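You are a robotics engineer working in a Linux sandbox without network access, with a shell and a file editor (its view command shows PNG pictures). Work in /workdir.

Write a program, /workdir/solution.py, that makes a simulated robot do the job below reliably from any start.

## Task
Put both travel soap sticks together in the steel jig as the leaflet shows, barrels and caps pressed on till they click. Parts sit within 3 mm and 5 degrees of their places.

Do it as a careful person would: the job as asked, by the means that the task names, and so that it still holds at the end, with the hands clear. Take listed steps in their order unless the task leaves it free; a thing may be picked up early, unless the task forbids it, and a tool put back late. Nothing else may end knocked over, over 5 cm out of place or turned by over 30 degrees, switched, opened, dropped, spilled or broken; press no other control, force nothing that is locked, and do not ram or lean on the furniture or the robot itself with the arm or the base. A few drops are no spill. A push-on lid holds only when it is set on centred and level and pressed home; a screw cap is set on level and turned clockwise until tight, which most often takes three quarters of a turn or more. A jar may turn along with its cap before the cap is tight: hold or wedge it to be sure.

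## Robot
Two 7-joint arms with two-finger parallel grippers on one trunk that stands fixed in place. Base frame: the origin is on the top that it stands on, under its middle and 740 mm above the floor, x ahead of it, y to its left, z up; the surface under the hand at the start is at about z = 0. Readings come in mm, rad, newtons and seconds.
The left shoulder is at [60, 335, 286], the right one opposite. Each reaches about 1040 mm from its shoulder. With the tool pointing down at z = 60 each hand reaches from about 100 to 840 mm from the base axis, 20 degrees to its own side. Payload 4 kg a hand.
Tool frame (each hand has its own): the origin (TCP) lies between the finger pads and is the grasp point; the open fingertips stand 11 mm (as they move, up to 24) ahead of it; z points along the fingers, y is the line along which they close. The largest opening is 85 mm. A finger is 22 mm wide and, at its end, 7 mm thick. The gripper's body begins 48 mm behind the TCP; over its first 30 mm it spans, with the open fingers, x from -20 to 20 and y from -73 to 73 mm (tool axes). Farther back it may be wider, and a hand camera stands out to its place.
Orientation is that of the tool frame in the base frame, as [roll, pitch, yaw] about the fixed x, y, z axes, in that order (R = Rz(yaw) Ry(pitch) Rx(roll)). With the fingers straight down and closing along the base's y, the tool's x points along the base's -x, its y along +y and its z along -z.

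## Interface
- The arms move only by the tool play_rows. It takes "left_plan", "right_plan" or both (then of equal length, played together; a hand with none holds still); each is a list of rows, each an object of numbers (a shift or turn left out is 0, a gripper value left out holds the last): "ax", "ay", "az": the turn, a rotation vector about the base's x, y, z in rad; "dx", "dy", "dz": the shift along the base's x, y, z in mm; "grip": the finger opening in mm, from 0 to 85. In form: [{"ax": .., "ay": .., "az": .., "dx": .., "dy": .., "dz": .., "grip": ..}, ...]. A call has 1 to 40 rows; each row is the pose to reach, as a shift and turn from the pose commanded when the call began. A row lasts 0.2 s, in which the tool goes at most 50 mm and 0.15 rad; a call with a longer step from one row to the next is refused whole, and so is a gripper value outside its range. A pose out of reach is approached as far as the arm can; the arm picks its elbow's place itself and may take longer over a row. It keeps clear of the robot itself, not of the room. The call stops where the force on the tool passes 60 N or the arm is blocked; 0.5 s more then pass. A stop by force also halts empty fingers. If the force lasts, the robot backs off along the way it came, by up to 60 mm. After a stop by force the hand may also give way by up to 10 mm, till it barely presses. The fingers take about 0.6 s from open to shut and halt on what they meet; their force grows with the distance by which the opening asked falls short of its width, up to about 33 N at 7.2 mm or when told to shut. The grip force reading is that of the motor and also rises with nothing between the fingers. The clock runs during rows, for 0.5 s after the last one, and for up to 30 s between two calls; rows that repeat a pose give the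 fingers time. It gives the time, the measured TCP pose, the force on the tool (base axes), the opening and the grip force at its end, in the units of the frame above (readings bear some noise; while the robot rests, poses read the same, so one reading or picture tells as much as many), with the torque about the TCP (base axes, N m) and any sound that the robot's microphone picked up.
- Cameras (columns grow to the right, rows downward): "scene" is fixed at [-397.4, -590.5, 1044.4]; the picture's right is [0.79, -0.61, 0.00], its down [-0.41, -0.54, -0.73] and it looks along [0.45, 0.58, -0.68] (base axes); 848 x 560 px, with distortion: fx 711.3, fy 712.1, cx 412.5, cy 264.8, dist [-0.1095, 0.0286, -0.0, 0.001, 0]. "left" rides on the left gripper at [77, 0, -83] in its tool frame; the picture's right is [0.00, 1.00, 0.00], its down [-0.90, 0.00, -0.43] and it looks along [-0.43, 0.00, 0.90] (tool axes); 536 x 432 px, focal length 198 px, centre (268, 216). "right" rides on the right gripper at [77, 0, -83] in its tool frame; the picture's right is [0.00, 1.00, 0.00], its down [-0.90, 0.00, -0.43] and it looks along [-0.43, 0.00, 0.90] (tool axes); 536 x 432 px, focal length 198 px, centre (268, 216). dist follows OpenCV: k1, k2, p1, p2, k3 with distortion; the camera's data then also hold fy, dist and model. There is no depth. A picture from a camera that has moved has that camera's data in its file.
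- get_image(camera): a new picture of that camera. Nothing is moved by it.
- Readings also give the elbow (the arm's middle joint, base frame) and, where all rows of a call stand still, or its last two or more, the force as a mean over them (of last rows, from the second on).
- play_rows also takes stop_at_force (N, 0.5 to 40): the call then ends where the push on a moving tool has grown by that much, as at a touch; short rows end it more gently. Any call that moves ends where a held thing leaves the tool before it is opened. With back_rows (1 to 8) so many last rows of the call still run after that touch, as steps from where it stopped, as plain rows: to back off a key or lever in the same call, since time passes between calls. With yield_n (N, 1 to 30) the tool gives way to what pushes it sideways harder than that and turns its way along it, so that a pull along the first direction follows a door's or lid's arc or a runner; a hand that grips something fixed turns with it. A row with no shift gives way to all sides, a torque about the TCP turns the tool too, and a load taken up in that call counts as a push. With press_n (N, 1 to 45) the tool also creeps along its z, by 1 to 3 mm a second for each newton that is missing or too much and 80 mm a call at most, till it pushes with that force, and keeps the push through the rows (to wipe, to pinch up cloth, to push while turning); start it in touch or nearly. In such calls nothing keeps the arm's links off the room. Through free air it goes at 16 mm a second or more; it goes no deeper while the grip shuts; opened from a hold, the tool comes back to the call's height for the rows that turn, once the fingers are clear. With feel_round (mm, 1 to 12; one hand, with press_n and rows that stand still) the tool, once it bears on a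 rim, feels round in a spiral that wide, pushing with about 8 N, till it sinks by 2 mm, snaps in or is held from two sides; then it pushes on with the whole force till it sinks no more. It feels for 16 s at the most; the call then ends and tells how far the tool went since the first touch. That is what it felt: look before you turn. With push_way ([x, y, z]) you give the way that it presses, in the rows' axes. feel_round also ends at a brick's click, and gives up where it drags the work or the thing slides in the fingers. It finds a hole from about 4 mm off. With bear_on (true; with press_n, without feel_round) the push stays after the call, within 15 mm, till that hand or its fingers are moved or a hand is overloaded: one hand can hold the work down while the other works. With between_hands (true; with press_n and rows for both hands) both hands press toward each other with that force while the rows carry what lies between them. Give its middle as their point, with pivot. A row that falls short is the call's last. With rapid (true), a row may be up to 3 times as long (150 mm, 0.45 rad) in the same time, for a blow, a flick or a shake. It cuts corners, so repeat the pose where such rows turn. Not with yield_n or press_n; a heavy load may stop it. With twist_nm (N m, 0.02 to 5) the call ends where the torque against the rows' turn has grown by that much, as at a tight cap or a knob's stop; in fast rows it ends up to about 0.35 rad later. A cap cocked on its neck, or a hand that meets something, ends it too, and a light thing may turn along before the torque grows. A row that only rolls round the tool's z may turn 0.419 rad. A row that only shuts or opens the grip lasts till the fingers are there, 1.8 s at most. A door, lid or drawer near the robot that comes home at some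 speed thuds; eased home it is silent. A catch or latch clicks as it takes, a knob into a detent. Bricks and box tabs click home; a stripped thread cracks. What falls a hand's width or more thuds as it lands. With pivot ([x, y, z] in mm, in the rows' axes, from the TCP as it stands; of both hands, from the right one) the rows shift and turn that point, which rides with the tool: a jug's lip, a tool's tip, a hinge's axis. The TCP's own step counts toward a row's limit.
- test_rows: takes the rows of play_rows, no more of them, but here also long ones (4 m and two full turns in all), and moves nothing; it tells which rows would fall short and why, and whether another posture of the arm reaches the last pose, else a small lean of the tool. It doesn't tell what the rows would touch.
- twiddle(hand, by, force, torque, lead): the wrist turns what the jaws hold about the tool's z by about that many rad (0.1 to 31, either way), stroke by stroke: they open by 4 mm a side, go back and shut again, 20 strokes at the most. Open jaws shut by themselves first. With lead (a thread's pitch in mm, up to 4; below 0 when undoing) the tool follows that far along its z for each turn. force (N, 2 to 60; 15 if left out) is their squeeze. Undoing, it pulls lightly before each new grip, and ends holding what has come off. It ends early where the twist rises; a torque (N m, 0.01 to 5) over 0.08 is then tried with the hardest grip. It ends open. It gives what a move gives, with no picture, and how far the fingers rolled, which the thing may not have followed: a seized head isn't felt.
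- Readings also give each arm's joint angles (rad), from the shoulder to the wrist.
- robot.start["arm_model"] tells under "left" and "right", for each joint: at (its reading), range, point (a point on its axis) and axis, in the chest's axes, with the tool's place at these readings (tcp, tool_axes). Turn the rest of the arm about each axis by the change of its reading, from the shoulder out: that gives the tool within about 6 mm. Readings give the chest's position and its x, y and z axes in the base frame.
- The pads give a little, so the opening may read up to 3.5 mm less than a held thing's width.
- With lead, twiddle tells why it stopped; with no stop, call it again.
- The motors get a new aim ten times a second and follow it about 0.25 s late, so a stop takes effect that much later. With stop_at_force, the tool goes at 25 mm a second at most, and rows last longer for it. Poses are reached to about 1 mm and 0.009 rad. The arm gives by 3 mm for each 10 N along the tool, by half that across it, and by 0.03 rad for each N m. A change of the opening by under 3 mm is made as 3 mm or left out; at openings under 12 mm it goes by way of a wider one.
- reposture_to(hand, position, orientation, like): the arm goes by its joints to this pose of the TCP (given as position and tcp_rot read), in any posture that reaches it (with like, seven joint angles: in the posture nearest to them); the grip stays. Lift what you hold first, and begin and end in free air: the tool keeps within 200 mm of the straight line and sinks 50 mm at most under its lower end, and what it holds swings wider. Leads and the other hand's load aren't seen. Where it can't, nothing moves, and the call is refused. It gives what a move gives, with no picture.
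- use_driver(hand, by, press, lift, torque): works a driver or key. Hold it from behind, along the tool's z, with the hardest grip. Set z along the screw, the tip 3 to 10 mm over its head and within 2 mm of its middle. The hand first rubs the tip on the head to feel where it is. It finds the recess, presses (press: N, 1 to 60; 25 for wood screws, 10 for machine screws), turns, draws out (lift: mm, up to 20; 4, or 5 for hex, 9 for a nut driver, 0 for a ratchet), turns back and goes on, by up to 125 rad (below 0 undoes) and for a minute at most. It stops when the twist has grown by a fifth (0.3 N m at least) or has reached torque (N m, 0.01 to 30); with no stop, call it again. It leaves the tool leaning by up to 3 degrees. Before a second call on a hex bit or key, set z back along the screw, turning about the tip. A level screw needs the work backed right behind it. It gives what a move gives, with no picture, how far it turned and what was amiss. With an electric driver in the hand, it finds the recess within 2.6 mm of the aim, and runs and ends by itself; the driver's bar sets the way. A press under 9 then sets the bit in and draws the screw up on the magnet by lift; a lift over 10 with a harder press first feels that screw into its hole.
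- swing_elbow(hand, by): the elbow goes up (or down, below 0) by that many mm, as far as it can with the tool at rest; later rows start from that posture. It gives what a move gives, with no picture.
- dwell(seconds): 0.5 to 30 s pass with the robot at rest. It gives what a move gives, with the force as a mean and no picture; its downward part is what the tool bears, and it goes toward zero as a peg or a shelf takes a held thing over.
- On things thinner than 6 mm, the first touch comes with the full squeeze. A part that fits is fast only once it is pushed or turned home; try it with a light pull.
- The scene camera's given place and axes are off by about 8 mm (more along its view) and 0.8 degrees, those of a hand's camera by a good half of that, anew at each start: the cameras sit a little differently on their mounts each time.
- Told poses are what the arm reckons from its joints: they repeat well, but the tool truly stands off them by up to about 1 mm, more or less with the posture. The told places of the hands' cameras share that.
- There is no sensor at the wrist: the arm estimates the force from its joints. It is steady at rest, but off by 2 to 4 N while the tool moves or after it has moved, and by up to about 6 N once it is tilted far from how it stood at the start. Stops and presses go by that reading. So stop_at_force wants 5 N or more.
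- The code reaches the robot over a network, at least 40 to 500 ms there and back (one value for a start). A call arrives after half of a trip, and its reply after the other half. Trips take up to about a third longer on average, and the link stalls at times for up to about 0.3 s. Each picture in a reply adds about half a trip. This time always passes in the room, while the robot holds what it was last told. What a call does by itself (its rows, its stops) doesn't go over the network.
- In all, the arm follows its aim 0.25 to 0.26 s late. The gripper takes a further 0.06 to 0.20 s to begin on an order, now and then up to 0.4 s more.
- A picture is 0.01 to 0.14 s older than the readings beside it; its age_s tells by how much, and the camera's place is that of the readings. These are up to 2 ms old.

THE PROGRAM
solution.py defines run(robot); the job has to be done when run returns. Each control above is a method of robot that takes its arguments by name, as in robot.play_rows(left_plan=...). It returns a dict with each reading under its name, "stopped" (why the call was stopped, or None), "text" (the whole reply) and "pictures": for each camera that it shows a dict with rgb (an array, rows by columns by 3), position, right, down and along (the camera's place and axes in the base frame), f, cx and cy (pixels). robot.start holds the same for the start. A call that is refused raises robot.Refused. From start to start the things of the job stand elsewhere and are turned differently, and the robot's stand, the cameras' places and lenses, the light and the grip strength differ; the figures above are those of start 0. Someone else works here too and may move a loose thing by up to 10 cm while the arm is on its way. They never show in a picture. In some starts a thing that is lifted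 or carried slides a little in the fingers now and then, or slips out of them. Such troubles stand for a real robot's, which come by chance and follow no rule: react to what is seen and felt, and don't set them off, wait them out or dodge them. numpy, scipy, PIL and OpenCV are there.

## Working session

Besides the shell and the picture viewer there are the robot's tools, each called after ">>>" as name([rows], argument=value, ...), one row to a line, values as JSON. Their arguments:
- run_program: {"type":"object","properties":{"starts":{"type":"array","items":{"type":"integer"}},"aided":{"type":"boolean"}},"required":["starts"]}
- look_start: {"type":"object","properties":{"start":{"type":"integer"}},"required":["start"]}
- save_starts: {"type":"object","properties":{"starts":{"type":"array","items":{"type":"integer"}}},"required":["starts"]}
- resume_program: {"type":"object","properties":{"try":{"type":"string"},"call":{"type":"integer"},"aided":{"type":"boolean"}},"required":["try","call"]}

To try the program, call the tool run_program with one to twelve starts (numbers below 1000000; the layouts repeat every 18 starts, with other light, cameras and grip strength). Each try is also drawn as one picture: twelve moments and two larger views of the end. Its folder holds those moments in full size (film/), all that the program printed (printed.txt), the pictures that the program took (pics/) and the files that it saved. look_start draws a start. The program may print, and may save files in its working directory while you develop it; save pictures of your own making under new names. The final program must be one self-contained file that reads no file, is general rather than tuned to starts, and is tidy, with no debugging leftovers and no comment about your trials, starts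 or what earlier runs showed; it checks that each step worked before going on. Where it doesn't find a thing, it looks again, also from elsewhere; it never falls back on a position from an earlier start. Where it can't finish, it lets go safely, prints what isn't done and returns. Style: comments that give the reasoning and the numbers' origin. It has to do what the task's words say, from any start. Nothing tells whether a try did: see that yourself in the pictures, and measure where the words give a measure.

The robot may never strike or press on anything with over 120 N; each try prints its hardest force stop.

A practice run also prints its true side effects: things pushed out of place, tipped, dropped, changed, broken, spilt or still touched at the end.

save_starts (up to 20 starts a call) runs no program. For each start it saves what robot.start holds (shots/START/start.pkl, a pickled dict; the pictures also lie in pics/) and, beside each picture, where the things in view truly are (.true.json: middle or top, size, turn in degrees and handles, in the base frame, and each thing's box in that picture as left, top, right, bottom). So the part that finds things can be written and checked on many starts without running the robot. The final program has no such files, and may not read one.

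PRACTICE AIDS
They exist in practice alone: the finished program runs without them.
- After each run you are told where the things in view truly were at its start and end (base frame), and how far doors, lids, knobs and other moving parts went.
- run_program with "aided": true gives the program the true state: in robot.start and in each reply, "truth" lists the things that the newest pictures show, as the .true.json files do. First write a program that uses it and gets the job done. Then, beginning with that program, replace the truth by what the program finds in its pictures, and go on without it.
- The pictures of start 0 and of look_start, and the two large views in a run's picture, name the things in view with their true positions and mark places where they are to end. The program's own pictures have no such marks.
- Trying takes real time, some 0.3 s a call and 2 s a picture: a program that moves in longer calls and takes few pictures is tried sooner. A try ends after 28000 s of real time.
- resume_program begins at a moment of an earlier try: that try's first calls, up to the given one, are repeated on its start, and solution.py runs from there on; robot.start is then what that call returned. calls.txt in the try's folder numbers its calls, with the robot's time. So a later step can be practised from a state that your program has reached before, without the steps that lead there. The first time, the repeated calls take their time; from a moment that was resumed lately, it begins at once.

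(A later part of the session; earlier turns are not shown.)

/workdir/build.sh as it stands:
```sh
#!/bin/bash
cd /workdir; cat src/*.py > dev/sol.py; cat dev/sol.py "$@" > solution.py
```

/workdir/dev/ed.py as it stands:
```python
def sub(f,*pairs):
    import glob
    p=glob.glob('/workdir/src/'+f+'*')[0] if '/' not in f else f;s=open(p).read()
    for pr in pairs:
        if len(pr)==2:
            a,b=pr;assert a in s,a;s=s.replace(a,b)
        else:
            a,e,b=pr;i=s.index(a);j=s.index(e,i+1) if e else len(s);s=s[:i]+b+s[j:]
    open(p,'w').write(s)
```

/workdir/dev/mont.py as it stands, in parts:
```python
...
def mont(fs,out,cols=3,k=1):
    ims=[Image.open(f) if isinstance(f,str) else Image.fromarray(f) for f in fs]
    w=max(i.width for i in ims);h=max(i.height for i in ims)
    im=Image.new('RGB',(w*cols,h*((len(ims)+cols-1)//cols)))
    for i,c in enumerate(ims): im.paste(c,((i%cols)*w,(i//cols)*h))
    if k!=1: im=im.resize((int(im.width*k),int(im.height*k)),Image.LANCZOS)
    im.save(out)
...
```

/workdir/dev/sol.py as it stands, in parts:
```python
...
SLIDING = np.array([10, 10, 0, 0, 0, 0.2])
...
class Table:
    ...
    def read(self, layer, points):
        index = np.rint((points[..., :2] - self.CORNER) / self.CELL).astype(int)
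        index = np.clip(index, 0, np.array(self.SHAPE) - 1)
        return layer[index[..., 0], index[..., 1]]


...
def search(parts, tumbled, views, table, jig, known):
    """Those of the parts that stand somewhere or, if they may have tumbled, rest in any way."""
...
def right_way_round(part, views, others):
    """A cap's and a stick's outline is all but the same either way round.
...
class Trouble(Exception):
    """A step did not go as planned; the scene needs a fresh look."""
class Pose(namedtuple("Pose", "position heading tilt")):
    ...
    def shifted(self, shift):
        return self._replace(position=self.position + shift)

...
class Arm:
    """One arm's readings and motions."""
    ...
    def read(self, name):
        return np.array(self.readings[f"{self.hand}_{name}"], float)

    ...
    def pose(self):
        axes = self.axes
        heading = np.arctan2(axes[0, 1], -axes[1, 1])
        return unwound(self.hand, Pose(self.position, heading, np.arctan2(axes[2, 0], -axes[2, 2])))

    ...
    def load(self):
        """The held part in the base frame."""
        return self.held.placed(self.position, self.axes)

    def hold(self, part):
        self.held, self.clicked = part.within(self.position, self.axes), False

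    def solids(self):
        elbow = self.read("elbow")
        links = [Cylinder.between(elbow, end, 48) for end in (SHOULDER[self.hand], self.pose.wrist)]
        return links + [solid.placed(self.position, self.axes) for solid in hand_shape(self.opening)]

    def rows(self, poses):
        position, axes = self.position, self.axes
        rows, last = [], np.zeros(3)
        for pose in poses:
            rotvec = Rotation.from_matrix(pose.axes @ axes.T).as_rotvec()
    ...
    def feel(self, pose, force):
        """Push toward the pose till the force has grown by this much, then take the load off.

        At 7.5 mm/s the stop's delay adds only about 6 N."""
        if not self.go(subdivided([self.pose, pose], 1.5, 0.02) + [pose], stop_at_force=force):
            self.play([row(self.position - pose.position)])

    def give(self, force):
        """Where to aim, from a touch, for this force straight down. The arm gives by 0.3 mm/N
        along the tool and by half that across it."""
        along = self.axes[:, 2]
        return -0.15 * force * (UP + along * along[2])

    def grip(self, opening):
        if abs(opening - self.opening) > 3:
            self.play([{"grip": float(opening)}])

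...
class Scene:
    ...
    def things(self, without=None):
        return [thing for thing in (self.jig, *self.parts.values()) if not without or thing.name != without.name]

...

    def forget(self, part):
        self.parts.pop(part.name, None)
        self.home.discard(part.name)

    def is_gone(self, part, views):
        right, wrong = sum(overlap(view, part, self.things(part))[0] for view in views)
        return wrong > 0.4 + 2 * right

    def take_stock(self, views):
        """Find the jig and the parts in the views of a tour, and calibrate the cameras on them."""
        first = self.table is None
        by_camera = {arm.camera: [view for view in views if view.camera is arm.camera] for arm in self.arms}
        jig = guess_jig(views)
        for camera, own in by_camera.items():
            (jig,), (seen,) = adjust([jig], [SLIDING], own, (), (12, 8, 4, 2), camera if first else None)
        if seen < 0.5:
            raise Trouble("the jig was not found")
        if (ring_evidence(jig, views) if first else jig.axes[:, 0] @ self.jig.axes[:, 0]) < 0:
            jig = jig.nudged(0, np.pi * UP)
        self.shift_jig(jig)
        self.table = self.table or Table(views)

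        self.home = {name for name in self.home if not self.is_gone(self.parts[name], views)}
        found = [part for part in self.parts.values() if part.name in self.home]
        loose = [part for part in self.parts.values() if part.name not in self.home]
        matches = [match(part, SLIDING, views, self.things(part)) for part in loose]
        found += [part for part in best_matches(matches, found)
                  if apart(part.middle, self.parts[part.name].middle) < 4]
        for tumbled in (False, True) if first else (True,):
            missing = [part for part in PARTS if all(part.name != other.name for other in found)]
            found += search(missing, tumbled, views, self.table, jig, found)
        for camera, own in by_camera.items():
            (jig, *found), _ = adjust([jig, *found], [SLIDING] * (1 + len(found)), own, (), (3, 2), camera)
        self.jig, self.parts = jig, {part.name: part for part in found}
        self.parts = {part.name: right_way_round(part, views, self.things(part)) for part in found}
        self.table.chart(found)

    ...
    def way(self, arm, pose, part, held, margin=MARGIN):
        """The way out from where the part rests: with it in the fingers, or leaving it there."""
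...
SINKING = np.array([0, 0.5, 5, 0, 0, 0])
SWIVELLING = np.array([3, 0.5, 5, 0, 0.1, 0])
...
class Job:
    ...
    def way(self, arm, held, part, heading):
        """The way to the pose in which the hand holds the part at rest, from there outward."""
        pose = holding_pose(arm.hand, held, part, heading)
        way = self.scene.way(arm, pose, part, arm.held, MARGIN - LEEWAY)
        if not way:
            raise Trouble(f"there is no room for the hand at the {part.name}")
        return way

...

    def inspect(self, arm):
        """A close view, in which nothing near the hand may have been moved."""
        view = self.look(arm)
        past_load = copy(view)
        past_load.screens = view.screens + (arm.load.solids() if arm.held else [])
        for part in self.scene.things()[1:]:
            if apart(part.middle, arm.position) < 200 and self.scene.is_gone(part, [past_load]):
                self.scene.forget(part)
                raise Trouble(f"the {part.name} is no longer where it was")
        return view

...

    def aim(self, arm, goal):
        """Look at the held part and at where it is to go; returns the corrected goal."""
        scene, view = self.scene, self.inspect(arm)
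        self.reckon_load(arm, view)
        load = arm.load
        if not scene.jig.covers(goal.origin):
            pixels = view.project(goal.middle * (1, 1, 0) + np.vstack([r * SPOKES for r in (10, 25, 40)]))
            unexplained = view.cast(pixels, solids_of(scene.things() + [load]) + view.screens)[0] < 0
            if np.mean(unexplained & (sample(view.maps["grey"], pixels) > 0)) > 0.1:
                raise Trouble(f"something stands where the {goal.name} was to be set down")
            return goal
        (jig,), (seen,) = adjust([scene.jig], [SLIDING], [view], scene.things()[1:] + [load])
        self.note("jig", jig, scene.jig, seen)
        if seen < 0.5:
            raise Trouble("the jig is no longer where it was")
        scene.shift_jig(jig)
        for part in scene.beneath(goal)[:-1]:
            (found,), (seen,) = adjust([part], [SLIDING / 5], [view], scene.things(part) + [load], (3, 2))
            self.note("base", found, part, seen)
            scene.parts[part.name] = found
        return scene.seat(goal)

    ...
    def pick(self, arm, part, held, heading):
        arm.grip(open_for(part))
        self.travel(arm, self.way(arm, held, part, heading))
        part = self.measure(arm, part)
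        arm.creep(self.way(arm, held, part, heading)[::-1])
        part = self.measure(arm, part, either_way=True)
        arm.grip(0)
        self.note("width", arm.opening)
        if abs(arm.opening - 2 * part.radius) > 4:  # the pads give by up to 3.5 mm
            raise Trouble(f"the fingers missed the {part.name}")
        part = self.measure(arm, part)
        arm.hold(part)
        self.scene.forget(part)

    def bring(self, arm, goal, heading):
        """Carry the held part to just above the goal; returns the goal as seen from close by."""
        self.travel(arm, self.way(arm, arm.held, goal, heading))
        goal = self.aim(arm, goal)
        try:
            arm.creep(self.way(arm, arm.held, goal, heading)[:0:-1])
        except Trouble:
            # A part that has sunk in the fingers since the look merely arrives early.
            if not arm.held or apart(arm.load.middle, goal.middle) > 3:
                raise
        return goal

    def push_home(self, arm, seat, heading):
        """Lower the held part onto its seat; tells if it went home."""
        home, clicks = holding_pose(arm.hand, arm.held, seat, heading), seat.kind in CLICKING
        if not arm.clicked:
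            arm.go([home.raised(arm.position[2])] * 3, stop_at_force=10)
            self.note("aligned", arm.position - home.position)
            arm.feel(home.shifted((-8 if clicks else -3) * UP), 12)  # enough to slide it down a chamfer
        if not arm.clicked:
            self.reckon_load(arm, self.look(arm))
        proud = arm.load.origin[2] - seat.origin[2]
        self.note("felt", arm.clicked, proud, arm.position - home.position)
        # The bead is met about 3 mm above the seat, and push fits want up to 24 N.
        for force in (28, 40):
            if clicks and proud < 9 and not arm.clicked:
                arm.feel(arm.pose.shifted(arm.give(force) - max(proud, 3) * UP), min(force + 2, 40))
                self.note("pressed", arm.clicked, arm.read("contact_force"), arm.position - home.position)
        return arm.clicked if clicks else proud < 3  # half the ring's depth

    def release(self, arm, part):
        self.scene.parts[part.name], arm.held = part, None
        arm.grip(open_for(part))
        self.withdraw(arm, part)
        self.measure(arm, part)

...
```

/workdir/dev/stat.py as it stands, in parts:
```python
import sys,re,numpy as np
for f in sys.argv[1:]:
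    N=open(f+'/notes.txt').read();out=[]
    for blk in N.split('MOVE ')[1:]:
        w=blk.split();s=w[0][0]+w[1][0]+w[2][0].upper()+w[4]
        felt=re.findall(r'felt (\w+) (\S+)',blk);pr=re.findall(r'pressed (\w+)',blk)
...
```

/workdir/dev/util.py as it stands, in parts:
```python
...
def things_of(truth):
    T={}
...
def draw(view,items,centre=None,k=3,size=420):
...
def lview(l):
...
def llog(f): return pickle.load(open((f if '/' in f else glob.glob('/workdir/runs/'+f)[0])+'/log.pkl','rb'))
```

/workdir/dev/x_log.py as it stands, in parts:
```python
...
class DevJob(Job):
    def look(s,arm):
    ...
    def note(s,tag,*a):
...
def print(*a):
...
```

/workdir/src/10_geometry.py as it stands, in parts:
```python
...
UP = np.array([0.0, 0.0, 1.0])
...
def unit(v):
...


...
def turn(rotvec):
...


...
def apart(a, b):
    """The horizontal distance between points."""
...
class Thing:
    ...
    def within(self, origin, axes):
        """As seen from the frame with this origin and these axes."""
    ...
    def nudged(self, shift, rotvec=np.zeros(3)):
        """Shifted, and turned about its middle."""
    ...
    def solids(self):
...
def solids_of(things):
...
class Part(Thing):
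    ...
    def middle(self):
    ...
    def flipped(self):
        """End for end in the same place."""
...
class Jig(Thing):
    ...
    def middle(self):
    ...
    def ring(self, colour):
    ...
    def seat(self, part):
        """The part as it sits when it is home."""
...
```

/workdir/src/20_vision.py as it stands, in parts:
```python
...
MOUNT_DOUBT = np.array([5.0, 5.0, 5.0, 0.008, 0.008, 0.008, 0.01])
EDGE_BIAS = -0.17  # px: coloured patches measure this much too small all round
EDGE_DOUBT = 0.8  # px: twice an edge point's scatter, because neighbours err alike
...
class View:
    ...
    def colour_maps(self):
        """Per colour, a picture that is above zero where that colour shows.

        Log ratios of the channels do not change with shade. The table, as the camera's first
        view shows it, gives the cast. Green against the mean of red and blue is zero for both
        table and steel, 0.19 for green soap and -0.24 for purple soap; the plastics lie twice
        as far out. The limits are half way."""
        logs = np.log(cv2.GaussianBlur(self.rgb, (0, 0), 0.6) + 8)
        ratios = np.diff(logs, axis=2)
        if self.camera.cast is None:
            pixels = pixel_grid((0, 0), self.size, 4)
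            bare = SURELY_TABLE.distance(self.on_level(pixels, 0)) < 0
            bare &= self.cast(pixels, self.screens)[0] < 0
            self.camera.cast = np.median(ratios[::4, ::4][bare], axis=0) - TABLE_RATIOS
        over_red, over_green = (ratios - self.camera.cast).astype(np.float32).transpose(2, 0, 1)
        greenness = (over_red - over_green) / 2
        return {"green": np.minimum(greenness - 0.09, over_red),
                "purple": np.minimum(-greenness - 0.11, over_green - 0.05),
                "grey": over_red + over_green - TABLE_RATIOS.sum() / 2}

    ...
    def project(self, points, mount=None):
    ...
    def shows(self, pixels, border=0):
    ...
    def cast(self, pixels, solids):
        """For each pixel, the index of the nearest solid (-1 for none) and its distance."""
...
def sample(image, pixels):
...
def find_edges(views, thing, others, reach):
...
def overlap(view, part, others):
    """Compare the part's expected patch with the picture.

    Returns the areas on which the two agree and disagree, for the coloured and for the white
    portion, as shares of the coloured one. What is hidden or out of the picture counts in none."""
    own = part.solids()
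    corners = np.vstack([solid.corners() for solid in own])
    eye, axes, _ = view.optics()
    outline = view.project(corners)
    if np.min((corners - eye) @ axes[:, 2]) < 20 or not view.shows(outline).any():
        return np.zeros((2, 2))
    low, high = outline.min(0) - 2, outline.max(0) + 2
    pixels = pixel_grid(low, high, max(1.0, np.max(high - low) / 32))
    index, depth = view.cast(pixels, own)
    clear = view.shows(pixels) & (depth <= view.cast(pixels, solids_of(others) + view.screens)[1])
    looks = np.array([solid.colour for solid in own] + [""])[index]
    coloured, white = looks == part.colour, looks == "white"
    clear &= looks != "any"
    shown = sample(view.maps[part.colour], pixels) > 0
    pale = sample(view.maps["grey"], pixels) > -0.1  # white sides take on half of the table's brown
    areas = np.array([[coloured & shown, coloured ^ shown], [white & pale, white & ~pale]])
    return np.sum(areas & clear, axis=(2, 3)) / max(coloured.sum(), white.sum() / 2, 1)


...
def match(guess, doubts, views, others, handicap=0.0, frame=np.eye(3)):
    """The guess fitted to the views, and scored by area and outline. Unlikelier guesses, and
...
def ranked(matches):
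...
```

```bash
cd /workdir; python3 dev/stat.py runs/016*; n(){ grep -v test_rows runs/$1/notes.txt | cut -c1-140; }; n 016_start20 | grep -B7 -A12 -m1 '!!'; echo; n 016_start14 | grep -B3 '!!'; echo;  n 016_start15 | grep -B3 '!!' | head -24
```

```text
016_start13 gfR0:3.4,4.2,3.3,4.6,0.0 | pfR-10:3.6,4.1,0.3 | gbL-10:2.9p | pbR0:3.1pp | gsR0:1.7 | psR-10:-0.5 | gcR0:17.7,17.8,c0.5 | pcL-10:c0.4 | tr 0 ref 0
016_start14 gfL0:3.5,3.9,3.3,0.7 | pfL0:3.5,4.1,3.9,0.2 | gbL0: !! | gbL85: | gbR45: low 0.18 measure !! | gbR45: low 0.1 measure !! | gbR45: low 0.18 measure !! | gbR-45: | gbL0:5.2p H[0 0 2]/0.6 | pbL0:3.3p | gsL-20:-0.5 | psR-20:-0.4 | gcL-20:c0.3 | pcL0:c-0.1 | tr 0 ref 0
016_start15 gfL-10:0.2 | pfL0:-0.2 | gbL0:3.8p | pbL0:3.1p | gsL0:-0.5 | psR0: !! | gsL0:-0.5 | psR0: !! | gsL0:-0.8 | psR0: !! | gsL0:0.1 | psR0: !! | gsL0:0.1 | psR0: !! | gsL0:0.1 | psR0:-0.8 !! | gsL0:-0.1 | gcL0:c0.2 | pcL0:c0.5 | tr 0 ref 0
016_start17 gfL0:3.9,4.4,3.5,0.1 | pfR0:-0.1 | gbL0:3.4p | pbR0:3.0p H[0 0 2]/0.0 | gsR0:-0.4 | psR-30:2.0 H[0 0 2]/0.2 | gcR0:c0.3 | pcL0:c1.0 H[0 0 5]/0.0 | tr 0 ref 0
016_start18 gfR0:0.2 | pfL-30:2.4 | gbR0:4.2p | pbR-10:4.1p | gsL0:-1.2 | psR0:-0.3 | gcL-10: !! | gcL0:17.3,17.6,c0.0 | pcR-10:c0.1 low 0.65 jig | tr 0 ref 0
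016_start19 gfR0:0.2 | pfR0: !! | pfR0:-0.0 | gbL-20:5.2p H[-1  0  2]/0.1 | pbR0:4.7p low 0.68 jig | gsR0:-0.6 | psR0:-0.6 | gcR0:c0.1 | pcR0:c0.2 | tr 0 ref 0
016_start20 gfR0:-14.3 H[  0   0 -14]/0.6 | pfR0:0.0 | gbR0:2.8p | pbL0:3.9p | gsL-30:-0.5 | psR0: !! | pbL0:-0.3,-0.4,-0.5,-0.8,-0.6,-0.7,-0.6,-0.6,-0.7,3.6,-0.6,-0.7,3.1pppppppppppppppppppppppppp H[ 0 -2  2]/0.1 low 0.68 held !! | tr 0 ref 0
016_start7 gfL-10:0.1 | pfR0:0.1 | gbR0:2.5p | pbL-10:3.9p | gsR0:-0.5 | psR0:-0.4 | gcR0:17.2,17.3,16.2,16.8,c0.1 | pcL-10:c-0.1 | tr 0 ref 0
[175/39]MOVE purple stick right tilt 0 pick 60 place 60 goal [151.7  12.   37.3] [0. 0. 1.]
[178/40]  measure purple stick d[0.7 0.  0. ] lean 0.0 seen 0.92 err[0.5 0.2 0. ] tilt 0
[180/41]  measure purple stick d[-0.2 -0.6  0. ] lean 0.0 seen 0.91 err[ 0.3 -0.4  0. ] tilt 0
[181/41]  width 33.5
[182/42]  measure purple stick d[ 0.2 -0.3  0. ] lean 0.0 seen 0.92 err[ 0.5 -0.7  0. ] tilt 0
[191/44]  held purple stick d[-0.1  0.   0.3] lean 0.6 seen 0.91 err[ 0.4 -0.5 -0. ] tilt 1
[196/45]  measure purple stick d[-0.6  0.8  0. ] lean 0.0 seen 0.91 err[ 0.4 -0.2  0. ] tilt 0
!! Setback: the purple barrel is no longer where it was.
[240/55]MOVE purple barrel left tilt 0 pick -150 place -150 goal [154.1  15.5  31. ] [0. 0. 1.]
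[244/56]  measure purple barrel d[ 0.1 -0.5  0. ] lean 0.0 seen 0.95 err[ 0.  -1.2 -0.3] tilt 0
[246/57]  measure purple barrel d[0.2 0.8 0. ] lean 0.0 seen 0.92 err[ 0.3 -0.4 -0.3] tilt 0
[247/57]  width 43.9
[248/58]  measure purple barrel d[ 0.5 -1.   0. ] lean 0.0 seen 0.88 err[ 0.8 -0.4 -0.3] tilt 1
[249/58]  aligned [-0.1 -0.1 -0.1]
[251/59]  held purple barrel d[-0.1  0.1  0.4] lean 0.4 seen 0.88 err[ 0.4 -0.5  0.1] tilt 1
[251/59]  felt False -0.3 [ 0.3  0.  -0.3]
[252/59]  pressed False [-0.2  0.9  3.7] [ 0.5 -0.5 -0.4]
[253/59]  pressed False [0.6 1.8 2.9] [ 0.4 -0.7 -0.7]
[255/59]  aligned [-0.7 -0.1  2.2]
[257/60]  held purple barrel d[ 0.1 -0.1  0.3] lean 0.5 seen 0.86 err[ 1.  -0.5 -0.1] tilt 0

[125/29]  width 34.4
[126/30]  measure green barrel d[-0.6  0.3  0. ] lean 0.0 seen 0.86 err[-1.5  1.1  0. ] tilt 0
  #129 play_rows stopped in row 8 (left hand): the held thing left the tool; the commanded pose is now the measured one ['heard: thud']
!! Setback: the green barrel slipped out of the fingers.
--
[197/45]MOVE green barrel right tilt 45 pick 0 place -30 goal [220.  60.   0.] [0. 0. 1.]
[200/46]  measure green barrel d[1.1 0.5 0. ] lean 90.0 seen 0.91 err[ 0.1 -0.8 -0.5] tilt 90
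[202/47]  measure green barrel d[-2.1 -2.3  0. ] lean 90.0 seen 0.18 err[-2.1 -1.4 -0.5] tilt 90
!! Setback: the green barrel is not where it should be.
[264/63]MOVE green barrel right tilt 45 pick 0 place -15 goal [220.  60.   0.] [0. 0. 1.]
[267/64]  measure green barrel d[-2.1 -0.2  0. ] lean 90.0 seen 0.89 err[-0.3 -1.1 -0.5] tilt 90
[269/65]  measure green barrel d[-0.2  2.9  0. ] lean 90.0 seen 0.10 err[-0.5  0.2 -0.5] tilt 90
!! Setback: the green barrel is not where it should be.
[331/81]MOVE green barrel right tilt 45 pick -0 place 135 goal [220.  60.   0.] [0. 0. 1.]
[334/82]  measure green barrel d[-1.7 -0.3  0. ] lean 90.0 seen 0.90 err[ 0.  -0.9 -0.5] tilt 90
[336/83]  measure green barrel d[ 0.5 -3.9  0. ] lean 90.0 seen 0.18 err[ 0.5 -2.4 -0.5] tilt 90
!! Setback: the green barrel is not where it should be.
--
  #568 play_rows stopped in row 33 (left hand): the force on the tool changed by as much as was asked; the commanded pose now lies on the ro
[568/137]  felt True -0.1 [-0.4  0.  -0.1]
[571/138]  measure purple cap d[-0.4  0.1  0. ] lean 0.0 seen 0.98 err[-1.7 -0.4  0. ] tilt 0
!! Both soap sticks are put together; barrels and caps clicked home.

[183/42]  measure purple stick d[0.2 0.  0. ] lean 0.0 seen 0.87 err[0.3 0.2 0. ] tilt 0
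[192/44]  held purple stick d[-0.1  0.   0.8] lean 0.5 seen 0.89 err[0.  0.  0.8] tilt 1
[197/45]  measure purple stick d[-0.2  0.8  0. ] lean 0.0 seen 0.84 err[-0.2 -0.2  0. ] tilt 0
!! Setback: the green stick is no longer where it was.
!! Setback: the green stick was not found.
--
[321/79]  measure purple stick d[ 0.1 -0.   0. ] lean 0.0 seen 0.89 err[-0.1 -1.   0. ] tilt 0
[330/81]  held purple stick d[-0.2  0.   0.3] lean 0.3 seen 0.88 err[ 0.1 -1.1 -0.2] tilt 0
[335/82]  measure purple stick d[0.2 0.7 0. ] lean 0.0 seen 0.87 err[ 0.2 -0.3  0. ] tilt 0
!! Setback: the green stick is no longer where it was.
--
[407/100]  measure purple stick d[ 0.2 -0.   0. ] lean 0.0 seen 0.89 err[ 0.1 -0.7  0. ] tilt 0
[416/102]  held purple stick d[ 0.3 -0.1 -0.5] lean 0.6 seen 0.88 err[ 0.3 -0.7 -0.1] tilt 1
[421/103]  measure purple stick d[0.2 0.3 0. ] lean 0.0 seen 0.86 err[0.2 0.3 0. ] tilt 0
!! Setback: the green stick is no longer where it was.
!! Setback: the green stick was not found.
--
[547/137]  measure purple stick d[ 0.3 -0.2  0. ] lean 0.0 seen 0.89 err[-0.2 -0.7  0. ] tilt 1
[556/139]  held purple stick d[-0.1  0.   0. ] lean 0.3 seen 0.88 err[-0.3 -0.8 -0.5] tilt 1
[561/140]  measure purple stick d[0.7 1.1 0. ] lean 0.0 seen 0.87 err[-0.3  0.1  0. ] tilt 0
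!! Setback: the green stick is no longer where it was.
--
[635/158]  measure purple stick d[0.2 0.  0. ] lean 0.0 seen 0.90 err[-0.3 -0.5  0. ] tilt 0
[644/160]  held purple stick d[ 0.2 -0.   0.1] lean 0.2 seen 0.89 err[-0.1 -0.8  0.1] tilt 0
```

```bash
cd /workdir && cat > dev/show.py <<'EOF'
from util import *
ims=[]
for a in sys.argv[1:]:
    if ':' not in a: L=llog(a);continue
    i,n,k=a.split(':');n=n.replace('_',' ');v=lview(L[int(i)]);t=v.things.get(n) or v.load
    oth=[o for o in [*v.things.values(),v.load] if o and o is not t]
    ims.append(draw(v,[(e,t) for e in find_edges([v],t,oth,3)],t.middle,float(k),320))
    if n!='jig':print(a,overlap(v,t,oth).ravel(),v.camera.cast,v.rgb[tuple(np.clip(v.project(t.origin+t.axis*t.height),0,v.size-1).astype(int)[::-1])])
    v.rgb=np.dstack([v.maps['purple']>0,v.maps['green']>0,v.maps['grey']>0])*200.
    ims.append(draw(v,[],t.middle,float(k),320))
mont(ims,'v.png',4)
EOF
python3 dev/show.py 016_start20 46:purple_barrel:4 45:purple_barrel:4 016_start15 46:green_stick:4 45:green_stick:4 016_start14 46:green_barrel:2 47:green_barrel:1.5; grep -v test_rows runs/016_start20/notes.txt | cut -c1-140 | sed -n 1,12p
```

```text
[42/9]MOVE green foot right tilt 0 pick 90 place 90 goal [188.9 -82.   14. ] [0. 0. 1.]
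[45/10]  measure green foot d[ 0.2 -0.5  0. ] lean 0.0 seen 0.92 err[ 0.8 -0.6 -0.3] tilt 0
[47/11]  measure green foot d[ 0.4 -0.1  0. ] lean 0.0 seen 0.90 err[ 1.2 -0.7 -0.3] tilt 0
[48/11]  width 34.8
[49/12]  measure green foot d[ 0.5 -0.1  0. ] lean 0.0 seen 0.89 err[ 0.7 -0.8 -0.3] tilt 0
[53/13]  held green foot d[ 0.4  0.  -0.2] lean 0.3 seen 0.88 err[ 0.6 -1.  -0.7] tilt 0
[53/13]  jig jig d[ 0.9 -0.7  0. ] lean 0.0 seen 0.98 err[ 1.1 -0.8  3. ] tilt 0
[55/13]  aligned [ 0.1  0.1 12.1]
[57/14]  held green foot d[ -0.1  -0.  -14.1] lean 0.6 seen 0.96 err[  0.6  -1.2 -14.6] tilt 1
[57/14]  felt False -14.3 [-0.2 -0.4 -0.2]
[60/15]  measure green foot d[-0.   0.8  0. ] lean 0.0 seen 0.96 err[ 0.7  0.  -0.3] tilt 0
[67/15]MOVE purple foot right tilt 0 pick 45 place 45 goal [154.5  15.1  14. ] [0. 0. 1.]Traceback (most recent call last):
  File "/workdir/dev/show.py", line 7, in <module>
    ims.append(draw(v,[(e,t) for e in find_edges([v],t,oth,3)],t.middle,float(k),320))
                                      ~~~~~~~~~~^^^^^^^^^^^^^
  File "/workdir/dev/sol.py", line 490, in find_edges
    finders = [colour_edges] + [rim_edges] * (thing.kind in RIM and reach <= 3)  # rims are easily mistaken
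                                              ^^^^^^^^^^
AttributeError: 'NoneType' object has no attribute 'kind'
```

```bash
cd /workdir && python3 dev/show.py 016_start20 43:purple_barrel:2.5 016_start15 43:green_stick:4 38:green_stick:2 016_start14 46:green_barrel:2 47:green_barrel:1.2
```

```text
43:purple_barrel:2.5 [0.12 0.66 1.77 0.  ] [-0.04  0.  ] [31. 27. 28.]
43:green_stick:4 [0.15 0.71 0.   0.  ] [-0.02 -0.01] [239. 252. 237.]
38:green_stick:2 [0.65 0.01 0.   0.  ] [-0.02  0.01] [100. 132. 105.]
46:green_barrel:2 [0.67 0.14 1.97 0.03] [0.01 0.03] [70. 67. 61.]
47:green_barrel:1.2 [0.   0.   1.49 0.51] [0.01 0.03] [129. 112.  95.]
```

View /workdir/v.png

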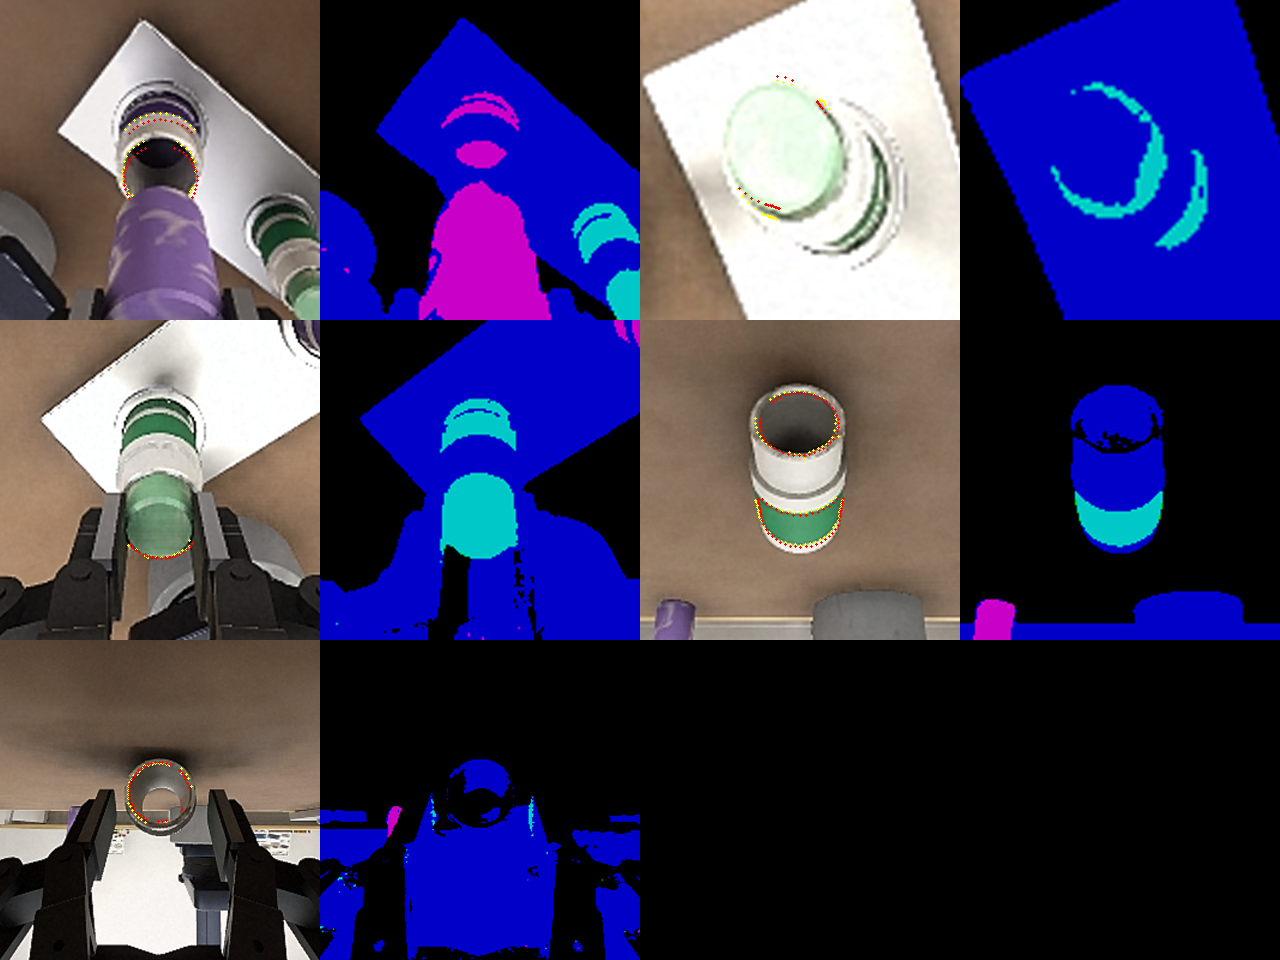

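```bash
cd /workdir && cat > dev/aimerr.py <<'EOF'
from util import *
import re
E=[]
for f in sys.argv[1:]:
    L=llog(f);N=open(f+'/notes.txt').read();out=[]
    for blk in N.split('MOVE ')[1:]:
        w=blk.split();n=w[0]+' '+w[1]
        m=re.search(r'/(\d+)\]  held .* d\[(.*?)\].*err\[(.*?)\]',blk);t=re.findall(r'  (?:jig jig|base \w+ \w+) .*err\[(.*?)\]',blk)
        if not m or not t or 'felt' not in blk: continue
        A=lambda s:np.array(s.split(),float)
        l=L[int(m[1])];a=Arm(None,l['cam'],l['state']);F=turn(a.pose.heading*UP)
        h=(A(m[3])-A(m[2]))@F;g=A(t[-1])@F;E.append((g-h)[:2])
        out.append('%s%s%s%s h%.1f,%.1f t%.1f,%.1f%s'%(w[0][0],w[1][0],w[2][0].upper(),w[4],*h[:2],*g[:2],'*'*(blk.count('felt')-1)))
    print(f[5:],' | '.join(out))
E=np.array(E);print(E.mean(0),E.std(0))
EOF
python3 dev/aimerr.py runs/016* runs/015_start6; grep -v test_rows runs/016_start13/notes.txt | cut -c1-140 | sed -n 1,24p
```

```text
016_start13 gfR0 h-1.4,-0.2 t-0.7,-0.8**** | pfR-10 h-0.9,-0.0 t-0.4,-1.1** | gbL-10 h-1.8,-0.5 t-1.8,-0.5 | pbR0 h-0.5,-0.8 t0.1,0.2 | gsR0 h-0.5,-1.0 t-0.5,-0.3 | psR-10 h0.5,-0.1 t1.3,-0.7 | gcR0 h-2.3,-0.3 t0.5,-0.1** | pcL-10 h-2.2,-1.8 t0.0,-1.8
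016_start14 gfL0 h-0.9,-2.0 t0.6,-0.2*** | pfL0 h-2.2,-1.5 t-0.9,-1.5*** | gbL0 h-0.9,-1.6 t-0.9,-0.9 | pbL0 h-0.8,-1.3 t-0.8,-1.3 | gsL-20 h-2.4,-0.6 t-2.4,-0.1 | psR-20 h0.3,-1.3 t0.5,-1.2 | gcL-20 h-1.5,-1.3 t-1.6,-0.2 | pcL0 h-0.5,-1.5 t1.1,-1.8
016_start15 gfL-10 h0.1,1.4 t-0.8,1.3 | pfL0 h-3.2,-0.4 t-2.6,1.3 | gbL0 h-1.6,-0.9 t-1.2,1.2 | pbL0 h-2.7,-0.5 t-2.0,0.6 | gsL0 h-1.9,-0.2 t-1.3,2.0 | psR0 h-0.3,0.0 t-0.4,-0.1 | gcL0 h-2.8,0.0 t0.1,1.8 | pcL0 h-2.6,-0.1 t0.1,-0.5
016_start17 gfL0 h-1.8,0.5 t-0.0,0.8*** | pfR0 h-0.3,-0.9 t0.4,-0.7 | gbL0 h-0.3,-0.8 t0.3,0.0 | pbR0 h0.3,-1.6 t0.3,-0.3 | gsR0 h0.4,-0.3 t1.7,-0.3 | psR-30 h1.6,0.8 t1.2,1.1 | gcR0 h-0.5,-1.1 t1.6,-0.2 | pcL0 h0.5,-0.3 t1.8,-0.8
016_start18 gfR0 h-0.6,-0.1 t-0.1,-0.6 | pfL-30 h-2.1,-0.3 t0.2,-0.1 | gbR0 h-0.5,0.1 t0.1,0.8 | pbR-10 h-1.1,-0.1 t-0.1,0.4 | gsL0 h-2.1,1.6 t-1.2,2.2 | psR0 h-0.7,0.0 t0.7,0.0 | gcL0 h-0.8,1.0 t1.2,0.2** | pcR-10 h-0.1,0.0 t0.9,0.3
016_start19 gfR0 h-2.4,0.1 t-0.1,-0.9 | pfR0 h-2.4,0.1 t-0.8,-0.1 | gbL-20 h-1.5,0.4 t-2.7,-0.2 | pbR0 h-1.1,-0.9 t-0.4,0.5 | gsR0 h-1.6,-0.2 t-0.4,-0.5 | psR0 h-1.1,-0.2 t-0.7,0.1 | gcR0 h-1.2,0.0 t-0.1,-0.2 | pcR0 h-1.8,0.4 t1.3,0.3
016_start20 gfR0 h-1.0,-0.2 t-0.8,-1.1 | pfR0 h-0.2,-1.1 t-0.1,-0.9 | gbR0 h-0.2,-0.9 t-0.1,-1.1 | pbL0 h0.6,-0.1 t-0.1,-0.5 | gsL-30 h-2.6,-1.4 t-1.9,-1.8
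016_start7 gfL-10 h-1.1,-1.2 t0.1,-1.4 | pfR0 h-1.7,-0.4 t-1.2,-0.4 | gbR0 h-1.3,-1.5 t0.2,-0.6 | pbL-10 h-2.6,-1.1 t-1.0,-1.1 | gsR0 h-0.5,-0.4 t0.1,-0.9 | psR0 h-2.2,-1.1 t-1.0,-1.2 | gcR0 h-2.4,0.4 t-0.6,-0.4**** | pcL-10 h-2.1,-0.7 t-0.1,-0.9
015_start6 gfR-10 h-0.1,0.1 t0.5,-0.3 | pfL-10 h-1.6,-2.1 t-0.6,-1.1 | gbL0 h-0.4,0.0 t-0.3,0.6 | pbR-10 h-0.7,0.2 t0.5,-0.7 | gsR0 h-1.1,-1.7 t-0.2,-1.5 | psL0 h-2.0,0.8 t-2.0,0.9 | gcL-10 h-1.8,-0.9 t-2.3,0.4** | pcR0 h0.1,-0.5 t-0.2,-1.0
[0.85 0.21] [0.92 0.75]
[42/9]MOVE green foot right tilt 0 pick 90 place 90 goal [198.4  97.5  14. ] [0. 0. 1.]
[45/10]  measure green foot d[ 0.7 -0.7  0. ] lean 0.0 seen 0.92 err[ 0.1 -0.8 -0.3] tilt 0
[47/11]  measure green foot d[ 0.  -0.5  0. ] lean 0.0 seen 0.90 err[ 0.2 -1.3 -0.3] tilt 0
[48/11]  width 34.7
[49/12]  measure green foot d[ 0.4 -0.1  0. ] lean 0.0 seen 0.88 err[ 0.5 -1.4 -0.3] tilt 0
[53/13]  held green foot d[0.2 0.  0.3] lean 0.4 seen 0.90 err[ 0.4 -1.4  0.1] tilt 0
[53/13]  jig jig d[ 0.4 -0.2  0. ] lean 0.0 seen 1.00 err[ 0.8 -0.7  3. ] tilt 0
[55/13]  aligned [ 0.2 -0.2 12.3]
[57/14]  held green foot d[ 0.1  0.  -0.2] lean 0.4 seen 0.89 err[ 0.4 -1.8 -0.1] tilt 0
[57/14]  felt False 3.4 [-0.7 -0.1  3.4]
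[59/14]  aligned [0.2 0.3 7.4]
[61/15]  held green foot d[-0.   0.   0.2] lean 0.3 seen 0.90 err[ 0.4 -1.5  0.1] tilt 0
[61/15]  felt False 4.2 [-0.9  0.2  4.2]
[63/15]  aligned [-0.1 -0.   7.9]
[65/16]  held green foot d[ 0.  -0.  -0.3] lean 0.6 seen 0.88 err[ 0.1 -2.2 -0.4] tilt 0
[65/16]  felt False 3.3 [ 0.4 -0.4  3.3]
[67/16]  aligned [-0.3 -0.7  7.5]
[69/17]  held green foot d[ 0.1  0.  -0.4] lean 0.7 seen 0.89 err[ 0.7 -2.  -0.2] tilt 0
[69/17]  felt False 4.6 [-0.2 -0.5  4.6]
[71/17]  aligned [-0.3  0.4  8.5]
[74/18]  held green foot d[0. 0. 0.] lean 1.0 seen 0.88 err[ 0.4 -1.8 -0.3] tilt 1
[74/18]  felt False 0.0 [0.6 0.2 0. ]
[77/19]  measure green foot d[ 0.  -0.2  0. ] lean 0.0 seen 0.93 err[-0.1 -1.  -0.3] tilt 0
[84/19]MOVE purple foot right tilt -10 pick 75 place 75 goal [198.8 201.3  14. ] [0. 0. 1.]
```

```bash
cd /workdir && cat > dev/t.py <<'EOF'
from util import *
import re
E={}
for f in sorted(glob.glob('runs/01[456]*')):
    L=llog(f);N=open(f+'/notes.txt').read()
    for blk in N.split('MOVE ')[1:]:
        w=blk.split();n=w[0]+' '+w[1]
        m=re.search(r'/(\d+)\]  held .* d\[(.*?)\].*err\[(.*?)\]',blk);t=re.findall(r'  (?:jig jig|base \w+ \w+) .*err\[(.*?)\]',blk)
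        if not m or not t or 'felt' not in blk or 'tilt 18' in blk: continue
        A=lambda s:np.array(s.split(),float)
        ms=re.findall(r'/(\d+)\]  measure .* d\[(.*?)\]',blk)
        Fr=lambda l:turn(Arm(None,l['cam'],l['state']).pose.heading*UP)
        F=Fr(L[int(m[1])]);P=Fr(L[int(ms[1][0])])
        h=(A(m[3])-A(m[2]))@F;g=A(t[-1])@F;d2=A(ms[1][1])@P;d3=A(ms[2][1])@P
        v=lview(L[int(m[1])]);y=((v.load.origin-v.arm.position)@F)[1]
        E.setdefault(w[1],[]).append([*(g-h)[:2],*(g-h+d2)[:2],(g-h+d2+d3)[0],(g-h)[1]+y,(g-h)[1]-(A(m[2])@F)[1]])
        if w[1]=='foot' and blk.count('felt')>1 and '016' in f:
            o=[]
            for i,p in re.findall(r'/(\d+)\]  felt \w+ (\S+)',blk):
                T=things_of(L[int(i)]['truth']);o.append('%s %s'%((T[n].origin-T['jig'].ring(w[0]))[:2].round(1),p))
            print(f,n,o)
for k,e in E.items(): e=np.array(e);print(k,len(e),e.mean(0),e.std(0))
EOF
python3 dev/t.py
```

```text
runs/016_start13 green foot ['[0. 1.] 3.4', '[1. 1.] 4.2', '[0. 1.] 3.3', '[0. 2.] 4.6', '[1. 0.] 0.0']
runs/016_start13 purple foot ['[0. 1.] 3.6', '[1. 1.] 4.1', '[0. 0.] 0.3']
runs/016_start14 green foot ['[-0.  -1.2] 3.5', '[-0.  -1.2] 3.9', '[-0.  -1.2] 3.3', '[-0.  -0.2] 0.7']
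runs/016_start14 purple foot ['[ 1.  -0.8] 3.5', '[ 1.  -0.8] 4.1', '[-1.  -0.8] 3.9', '[ 0.  -0.8] 0.2']
runs/016_start17 green foot ['[-0.1 -1. ] 3.9', '[ 0.9 -1. ] 4.4', '[-1.1 -1. ] 3.5', '[-0.1 -1. ] 0.1']
foot 45 [ 0.59 -0.09  0.16 -0.18  0.06 -0.56 -0.07] [0.92 0.66 0.69 0.66 0.72 0.81 0.61]
barrel 41 [ 0.22  0.25 -0.24  0.11 -0.35 -0.26  0.2 ] [0.88 0.79 0.84 0.81 0.87 0.86 0.58]
stick 40 [ 0.39  0.21 -0.03  0.1   0.01 -0.02  0.17] [0.92 0.63 0.89 0.69 0.87 0.7  0.47]
cap 38 [ 0.96  0.01  0.71 -0.12  0.35 -0.36  0.05] [1.24 0.79 1.09 0.8  1.08 1.02 0.65]
```

```bash
cd /workdir && cat > dev/t.py <<'EOF'
from util import *
import re
E={}
for f in sorted(glob.glob('runs/01[456]*')):
    L=llog(f);N=open(f+'/notes.txt').read()
    for blk in N.split('MOVE ')[1:]:
        w=blk.split();n=w[0]+' '+w[1]
        m=re.search(r'/(\d+)\]  held .* d\[(.*?)\].*err\[(.*?)\]',blk);t=re.findall(r'  (?:jig|base \w+) (\w+) .*err\[(.*?)\]',blk)
        if not m or not t or 'felt' not in blk or 'tilt 18' in blk: continue
        A=lambda s:np.array(s.split(),float)
        ms=re.findall(r'/(\d+)\]  measure .* d\[(.*?)\]',blk)
        Fr=lambda l:turn(Arm(None,l['cam'],l['state']).pose.heading*UP)
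        F=Fr(L[int(m[1])]);P=Fr(L[int(ms[1][0])])
        h=(A(m[3])-A(m[2]))@F;d2=A(ms[1][1])@P;d3=A(ms[2][1])@P
        h=np.array([(h-d2-d3)[0],(A(m[3])@F)[1]])
        T={}
        for k,e in t: T.setdefault(k,(A(e)@F)[:2]-h)
        for k,e in T.items(): E.setdefault((w[1],k),[]).append(e)
        E.setdefault((w[1],'mean'),[]).append(np.mean(list(T.values()),0))
        if w[1]=='cap':E.setdefault((w[1],'b+s'),[]).append((T['barrel']+T['stick'])/2)
for k,e in E.items(): e=np.array(e);print(k,len(e),e.mean(0),e.std(0))
EOF
python3 dev/t.py
```

```text
('foot', 'jig') 45 [ 0.06 -0.07] [0.72 0.61]
('foot', 'mean') 45 [ 0.06 -0.07] [0.72 0.61]
('barrel', 'jig') 41 [-0.63  0.1 ] [0.94 0.53]
('barrel', 'foot') 41 [-0.36  0.2 ] [0.88 0.57]
('barrel', 'mean') 41 [-0.5   0.15] [0.88 0.45]
('stick', 'jig') 40 [-0.14  0.15] [1.   0.66]
('stick', 'foot') 40 [-0.13  0.09] [1.09 0.89]
('stick', 'barrel') 40 [0.01 0.17] [0.87 0.47]
('stick', 'mean') 40 [-0.09  0.14] [0.92 0.6 ]
('cap', 'jig') 38 [-0.65  0.06] [0.76 0.63]
('cap', 'foot') 38 [-0.54  0.08] [0.85 1.02]
('cap', 'barrel') 38 [-0.32  0.09] [0.71 0.49]
('cap', 'stick') 38 [0.35 0.05] [1.08 0.65]
('cap', 'mean') 38 [-0.29  0.07] [0.71 0.54]
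('cap', 'b+s') 38 [0.01 0.07] [0.81 0.47]
```

```bash
cd /workdir && cat > /tmp/e.py <<'EOF'
import sys;sys.path.insert(0,'dev')
from ed import sub
sub('20',
('''        as far out. The limits are half way."""
        logs = np.log(cv2.GaussianBlur(self.rgb, (0, 0), 0.6) + 8)
''','''        as far out. The limits are half way. The camera squeezes highlights, which is undone."""
        logs = np.log(cv2.GaussianBlur(self.rgb + 2 * np.maximum(self.rgb - HIGHLIGHT, 0), (0, 0), 0.6) + 8)
'''),
('''EDGE_BIAS = ''','''HIGHLIGHT = 225  # brighter pixels begin to lose their colour
EDGE_BIAS = '''),
('''    portion, as shares of the coloured one. What is hidden or out of the picture counts in none."""''',
 '''    portion, as shares of the coloured one. What is hidden, bleached by glare or out of the
    picture counts in none."""'''),
('''    index, depth = view.cast(pixels, own)
''','''    pale = sample(''','''    rest = solids_of(others) + view.screens
    (index, depth), (behind, farther) = view.cast(pixels, own), view.cast(pixels, rest)
    looks = np.array([solid.colour for solid in own] + [""])[index]
    plain = np.array([solid.colour in ("grey", "white") for solid in rest] + [True])[behind]
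    coloured, white = looks == part.colour, looks == "white"
    shown = sample(view.maps[part.colour], pixels) > 0
    clear = view.shows(pixels) & np.where(index < 0, plain, depth < farther) & (looks != "any")
    clear &= shown | white | (sample(view.rgb[..., 1], pixels) < HIGHLIGHT)
'''))
sub('40',
('''    def hold(self, part):
        self.held, self.clicked = part.within(self.position, self.axes), False
''','''    def hold(self, part):
        self.held = part.within(self.position, self.axes)

    def take(self, part):
        """Shut the fingers on the part, which centres it between them."""
        self.grip(0)
        if abs(self.opening - 2 * part.radius) > 4:  # the pads give by up to 3.5 mm
            raise Trouble(f"the fingers missed the {part.name}")
        part = part.within(self.position, self.axes)
        self.held = part.nudged(part.middle * (0, -1, 0), np.cross(part.axis, unit(part.axis * (1, 0, 1))))
        self.clicked = False
'''))
sub('60',
('''    def forget(self, part):''','''    def take_stock''','''    def is_gone(self, part, views):
        """Whether the views show the part's place well enough, and no such part about there."""
        others = self.things(part)
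        fitted = match(part, SLIDING / 4, views, others).part
        areas = [sum(overlap(view, guess, others)[0] for view in views) for guess in (part, fitted)]
        return all(wrong > 0.3 + 2 * right for right, wrong in areas)

'''))
sub('70',
('''    def inspect(self, arm):''','''    def aim(''','''    def inspect(self, arm, goal):
        """A close view, in which no loose part near the hand, nor any under the goal, may be missing."""
        scene, view = self.scene, self.look(arm)
        past_load = copy(view)
        past_load.screens = view.screens + (arm.load.solids() if arm.held else [])
        for part in scene.things()[1:]:
            near = 12 if part.name in scene.home else 200
            if apart(part.middle, goal.middle) < near and scene.is_gone(part, [past_load]):
                raise Trouble(f"the {part.name} is no longer where it was")
        return view

    def measure(self, arm, part, either_way=False):
        """The exact place of a part that should be at rest by the hand."""
        views, others = [self.inspect(arm, part)], self.scene.things(part)
        if overlap(views[0], part, others)[0].sum() < 0.2:  # end on, a barrel shows no colour
            return part
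        guesses = [(part, 0.0)] + [(part.flipped(), 0.05)] * either_way
        score, found = ranked(match(guess, SLIDING, views, others, handicap) for guess, handicap in guesses)[0]
        self.note("measure", found, part, score)
        if score < 0.55:
            raise Trouble(f"the {part.name} is not where it should be")
        found = self.scene.parts[part.name] = right_way_round(found, views, others)
        if found.axis @ part.axis < 0:
            raise Trouble(f"the {part.name} is the other way round")
        return found

    def reckon_load(self, arm, view, goal):
        """Allow for how the held part has slid in the fingers.

        One view tells distance badly. So a slide is taken to be straight down or up, as weight
        and pushing make it, unless the part then fits the picture far worse."""
        load, frame = arm.load, turn(arm.pose.heading * UP)
        guesses = [(load.nudged(rise * UP), SINKING, 0.003 * abs(rise)) for rise in (0, 7, -7, -14, -21)
                   if rise >= 0 or load.middle[2] + rise > goal.middle[2] - 4]
        guesses += [(load.nudged(0, angle * frame[:, 1]), SWIVELLING, 0.12) for angle in (0, -0.3, 0.3)]
        score, found = ranked(match(guess, doubts, [view], self.scene.things(), handicap, frame)
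                              for guess, doubts, handicap in guesses)[0]
        self.note("held", found, load, score)
        slide = found.origin - load.origin
        # Under 2 mm may be the picture's own error, except across it, where it is exact.
        arm.hold(found if np.linalg.norm(slide) > 2 else load.nudged(slide @ frame[:, 1] * frame[:, 1]))

'''),
('''        scene, view = self.scene, self.inspect(arm)
        self.reckon_load(arm, view)
''','''        scene, view = self.scene, self.inspect(arm, goal)
        self.reckon_load(arm, view, goal)
'''),
('''        part = self.measure(arm, part, either_way=True)
''','''    def bring''','''        # The first look is from as far as the goal will be seen, so the camera's errors cancel.
        close = self.measure(arm, part, either_way=True)
        arm.take(close if apart(close.middle, part.middle) > 3 else part)
        self.note("width", arm.opening)
        del self.scene.parts[part.name]

'''),
('''            self.reckon_load(arm, self.look(arm))
''','''    def release''','''            self.reckon_load(arm, self.look(arm), seat)
        self.note("felt", arm.clicked, arm.load.origin[2] - seat.origin[2], arm.position - home.position)
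        # Beads are met about 3 mm above the seat and want up to 24 N; the rings are 6 mm deep.
        for force in (28, 38) if clicks else (18,):
            proud = arm.load.origin[2] - seat.origin[2]
            if proud < 9 and not arm.clicked if clicks else 2 < proud < 6:
                arm.feel(arm.pose.shifted(arm.give(force) - max(proud, 3) * UP), force + 2)
                self.note("pressed", arm.clicked, arm.read("contact_force"), arm.position - home.position)
        return arm.clicked if clicks else arm.load.origin[2] - seat.origin[2] < 2.8

'''))
EOF
python3 /tmp/e.py; ./build.sh dev/x_log.py; export OMP_NUM_THREADS=1 OPENBLAS_NUM_THREADS=1; grep -h "jig jig.*seen 0.6" runs/016_start1[89]/notes.txt; python3 dev/surv.py runs/016_start15 runs/016_start20 & python3 dev/surv.py runs/015_start12 runs/012_start1; wait
```

```text
[294/68]  jig jig d[-0.4 -0.8  0. ] lean 0.0 seen 0.65 err[ 0.5 -0.5  3. ] tilt 0
[186/43]  jig jig d[-0.1 -3.9  0. ] lean 0.0 seen 0.68 err[-0.6 -0.9  3. ] tilt 0
015_start12 7 jig 1.3 -0.2 | gf 2.0 0.92/0.80 | pf 2.6 0.93/0.82 | gb 2.2 0.81/0.83 | pb 1.4 0.82/0.85 | gs 1.8 0.93/0.97 | ps 2.5 0.89/0.83 | gc 2.2 0.91/0.99 | pc 1.7 0.95/1.00
016_start15 8 jig 0.3 -0.4 | gf 0.5 0.91/0.87 | pf 0.5 0.92/0.84 | gb 0.2 0.79/0.86 | pb 1.0 0.87/0.98 | gs 0.6 0.95/0.96 | ps 0.3 0.90/0.93 | gc 0.3 0.91/0.98 | pc 0.7 0.94/0.98
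012_start1 8 jig 1.4 0.4 | gf 1.0 0.91/0.80 | pf 0.3 0.92/0.81 | gb 0.6 0.82/0.71 | pb 0.5 0.71/0.67 | gs 0.3 0.90/0.91 | ps 1.1 0.85/0.77 | gc 0.2 0.90/0.91 | pc 0.3 0.91/0.87
016_start20 8 jig 0.3 -0.1 | gf 0.5 0.90/0.87 | pf 0.6 0.92/0.92 | gb 0.7 0.79/0.87 | pb 0.1 0.88/0.93 | gs 0.7 0.93/0.93 | ps 0.2 0.90/0.84 | gc 1.0 0.90/1.00 | pc 0.7 0.91/0.88
```

```bash
cd /workdir && python3 dev/show.py 016_start18 68:jig:1 016_start19 43:jig:1 016_start15 43:green_stick:4 016_start20 43:purple_barrel:2.5
```

```text
43:green_stick:4 [0.68 0.05 0.   0.  ] [-0.02 -0.01] [239. 252. 237.]
43:purple_barrel:2.5 [0.12 0.68 1.77 0.  ] [-0.04  0.  ] [31. 27. 28.]
```

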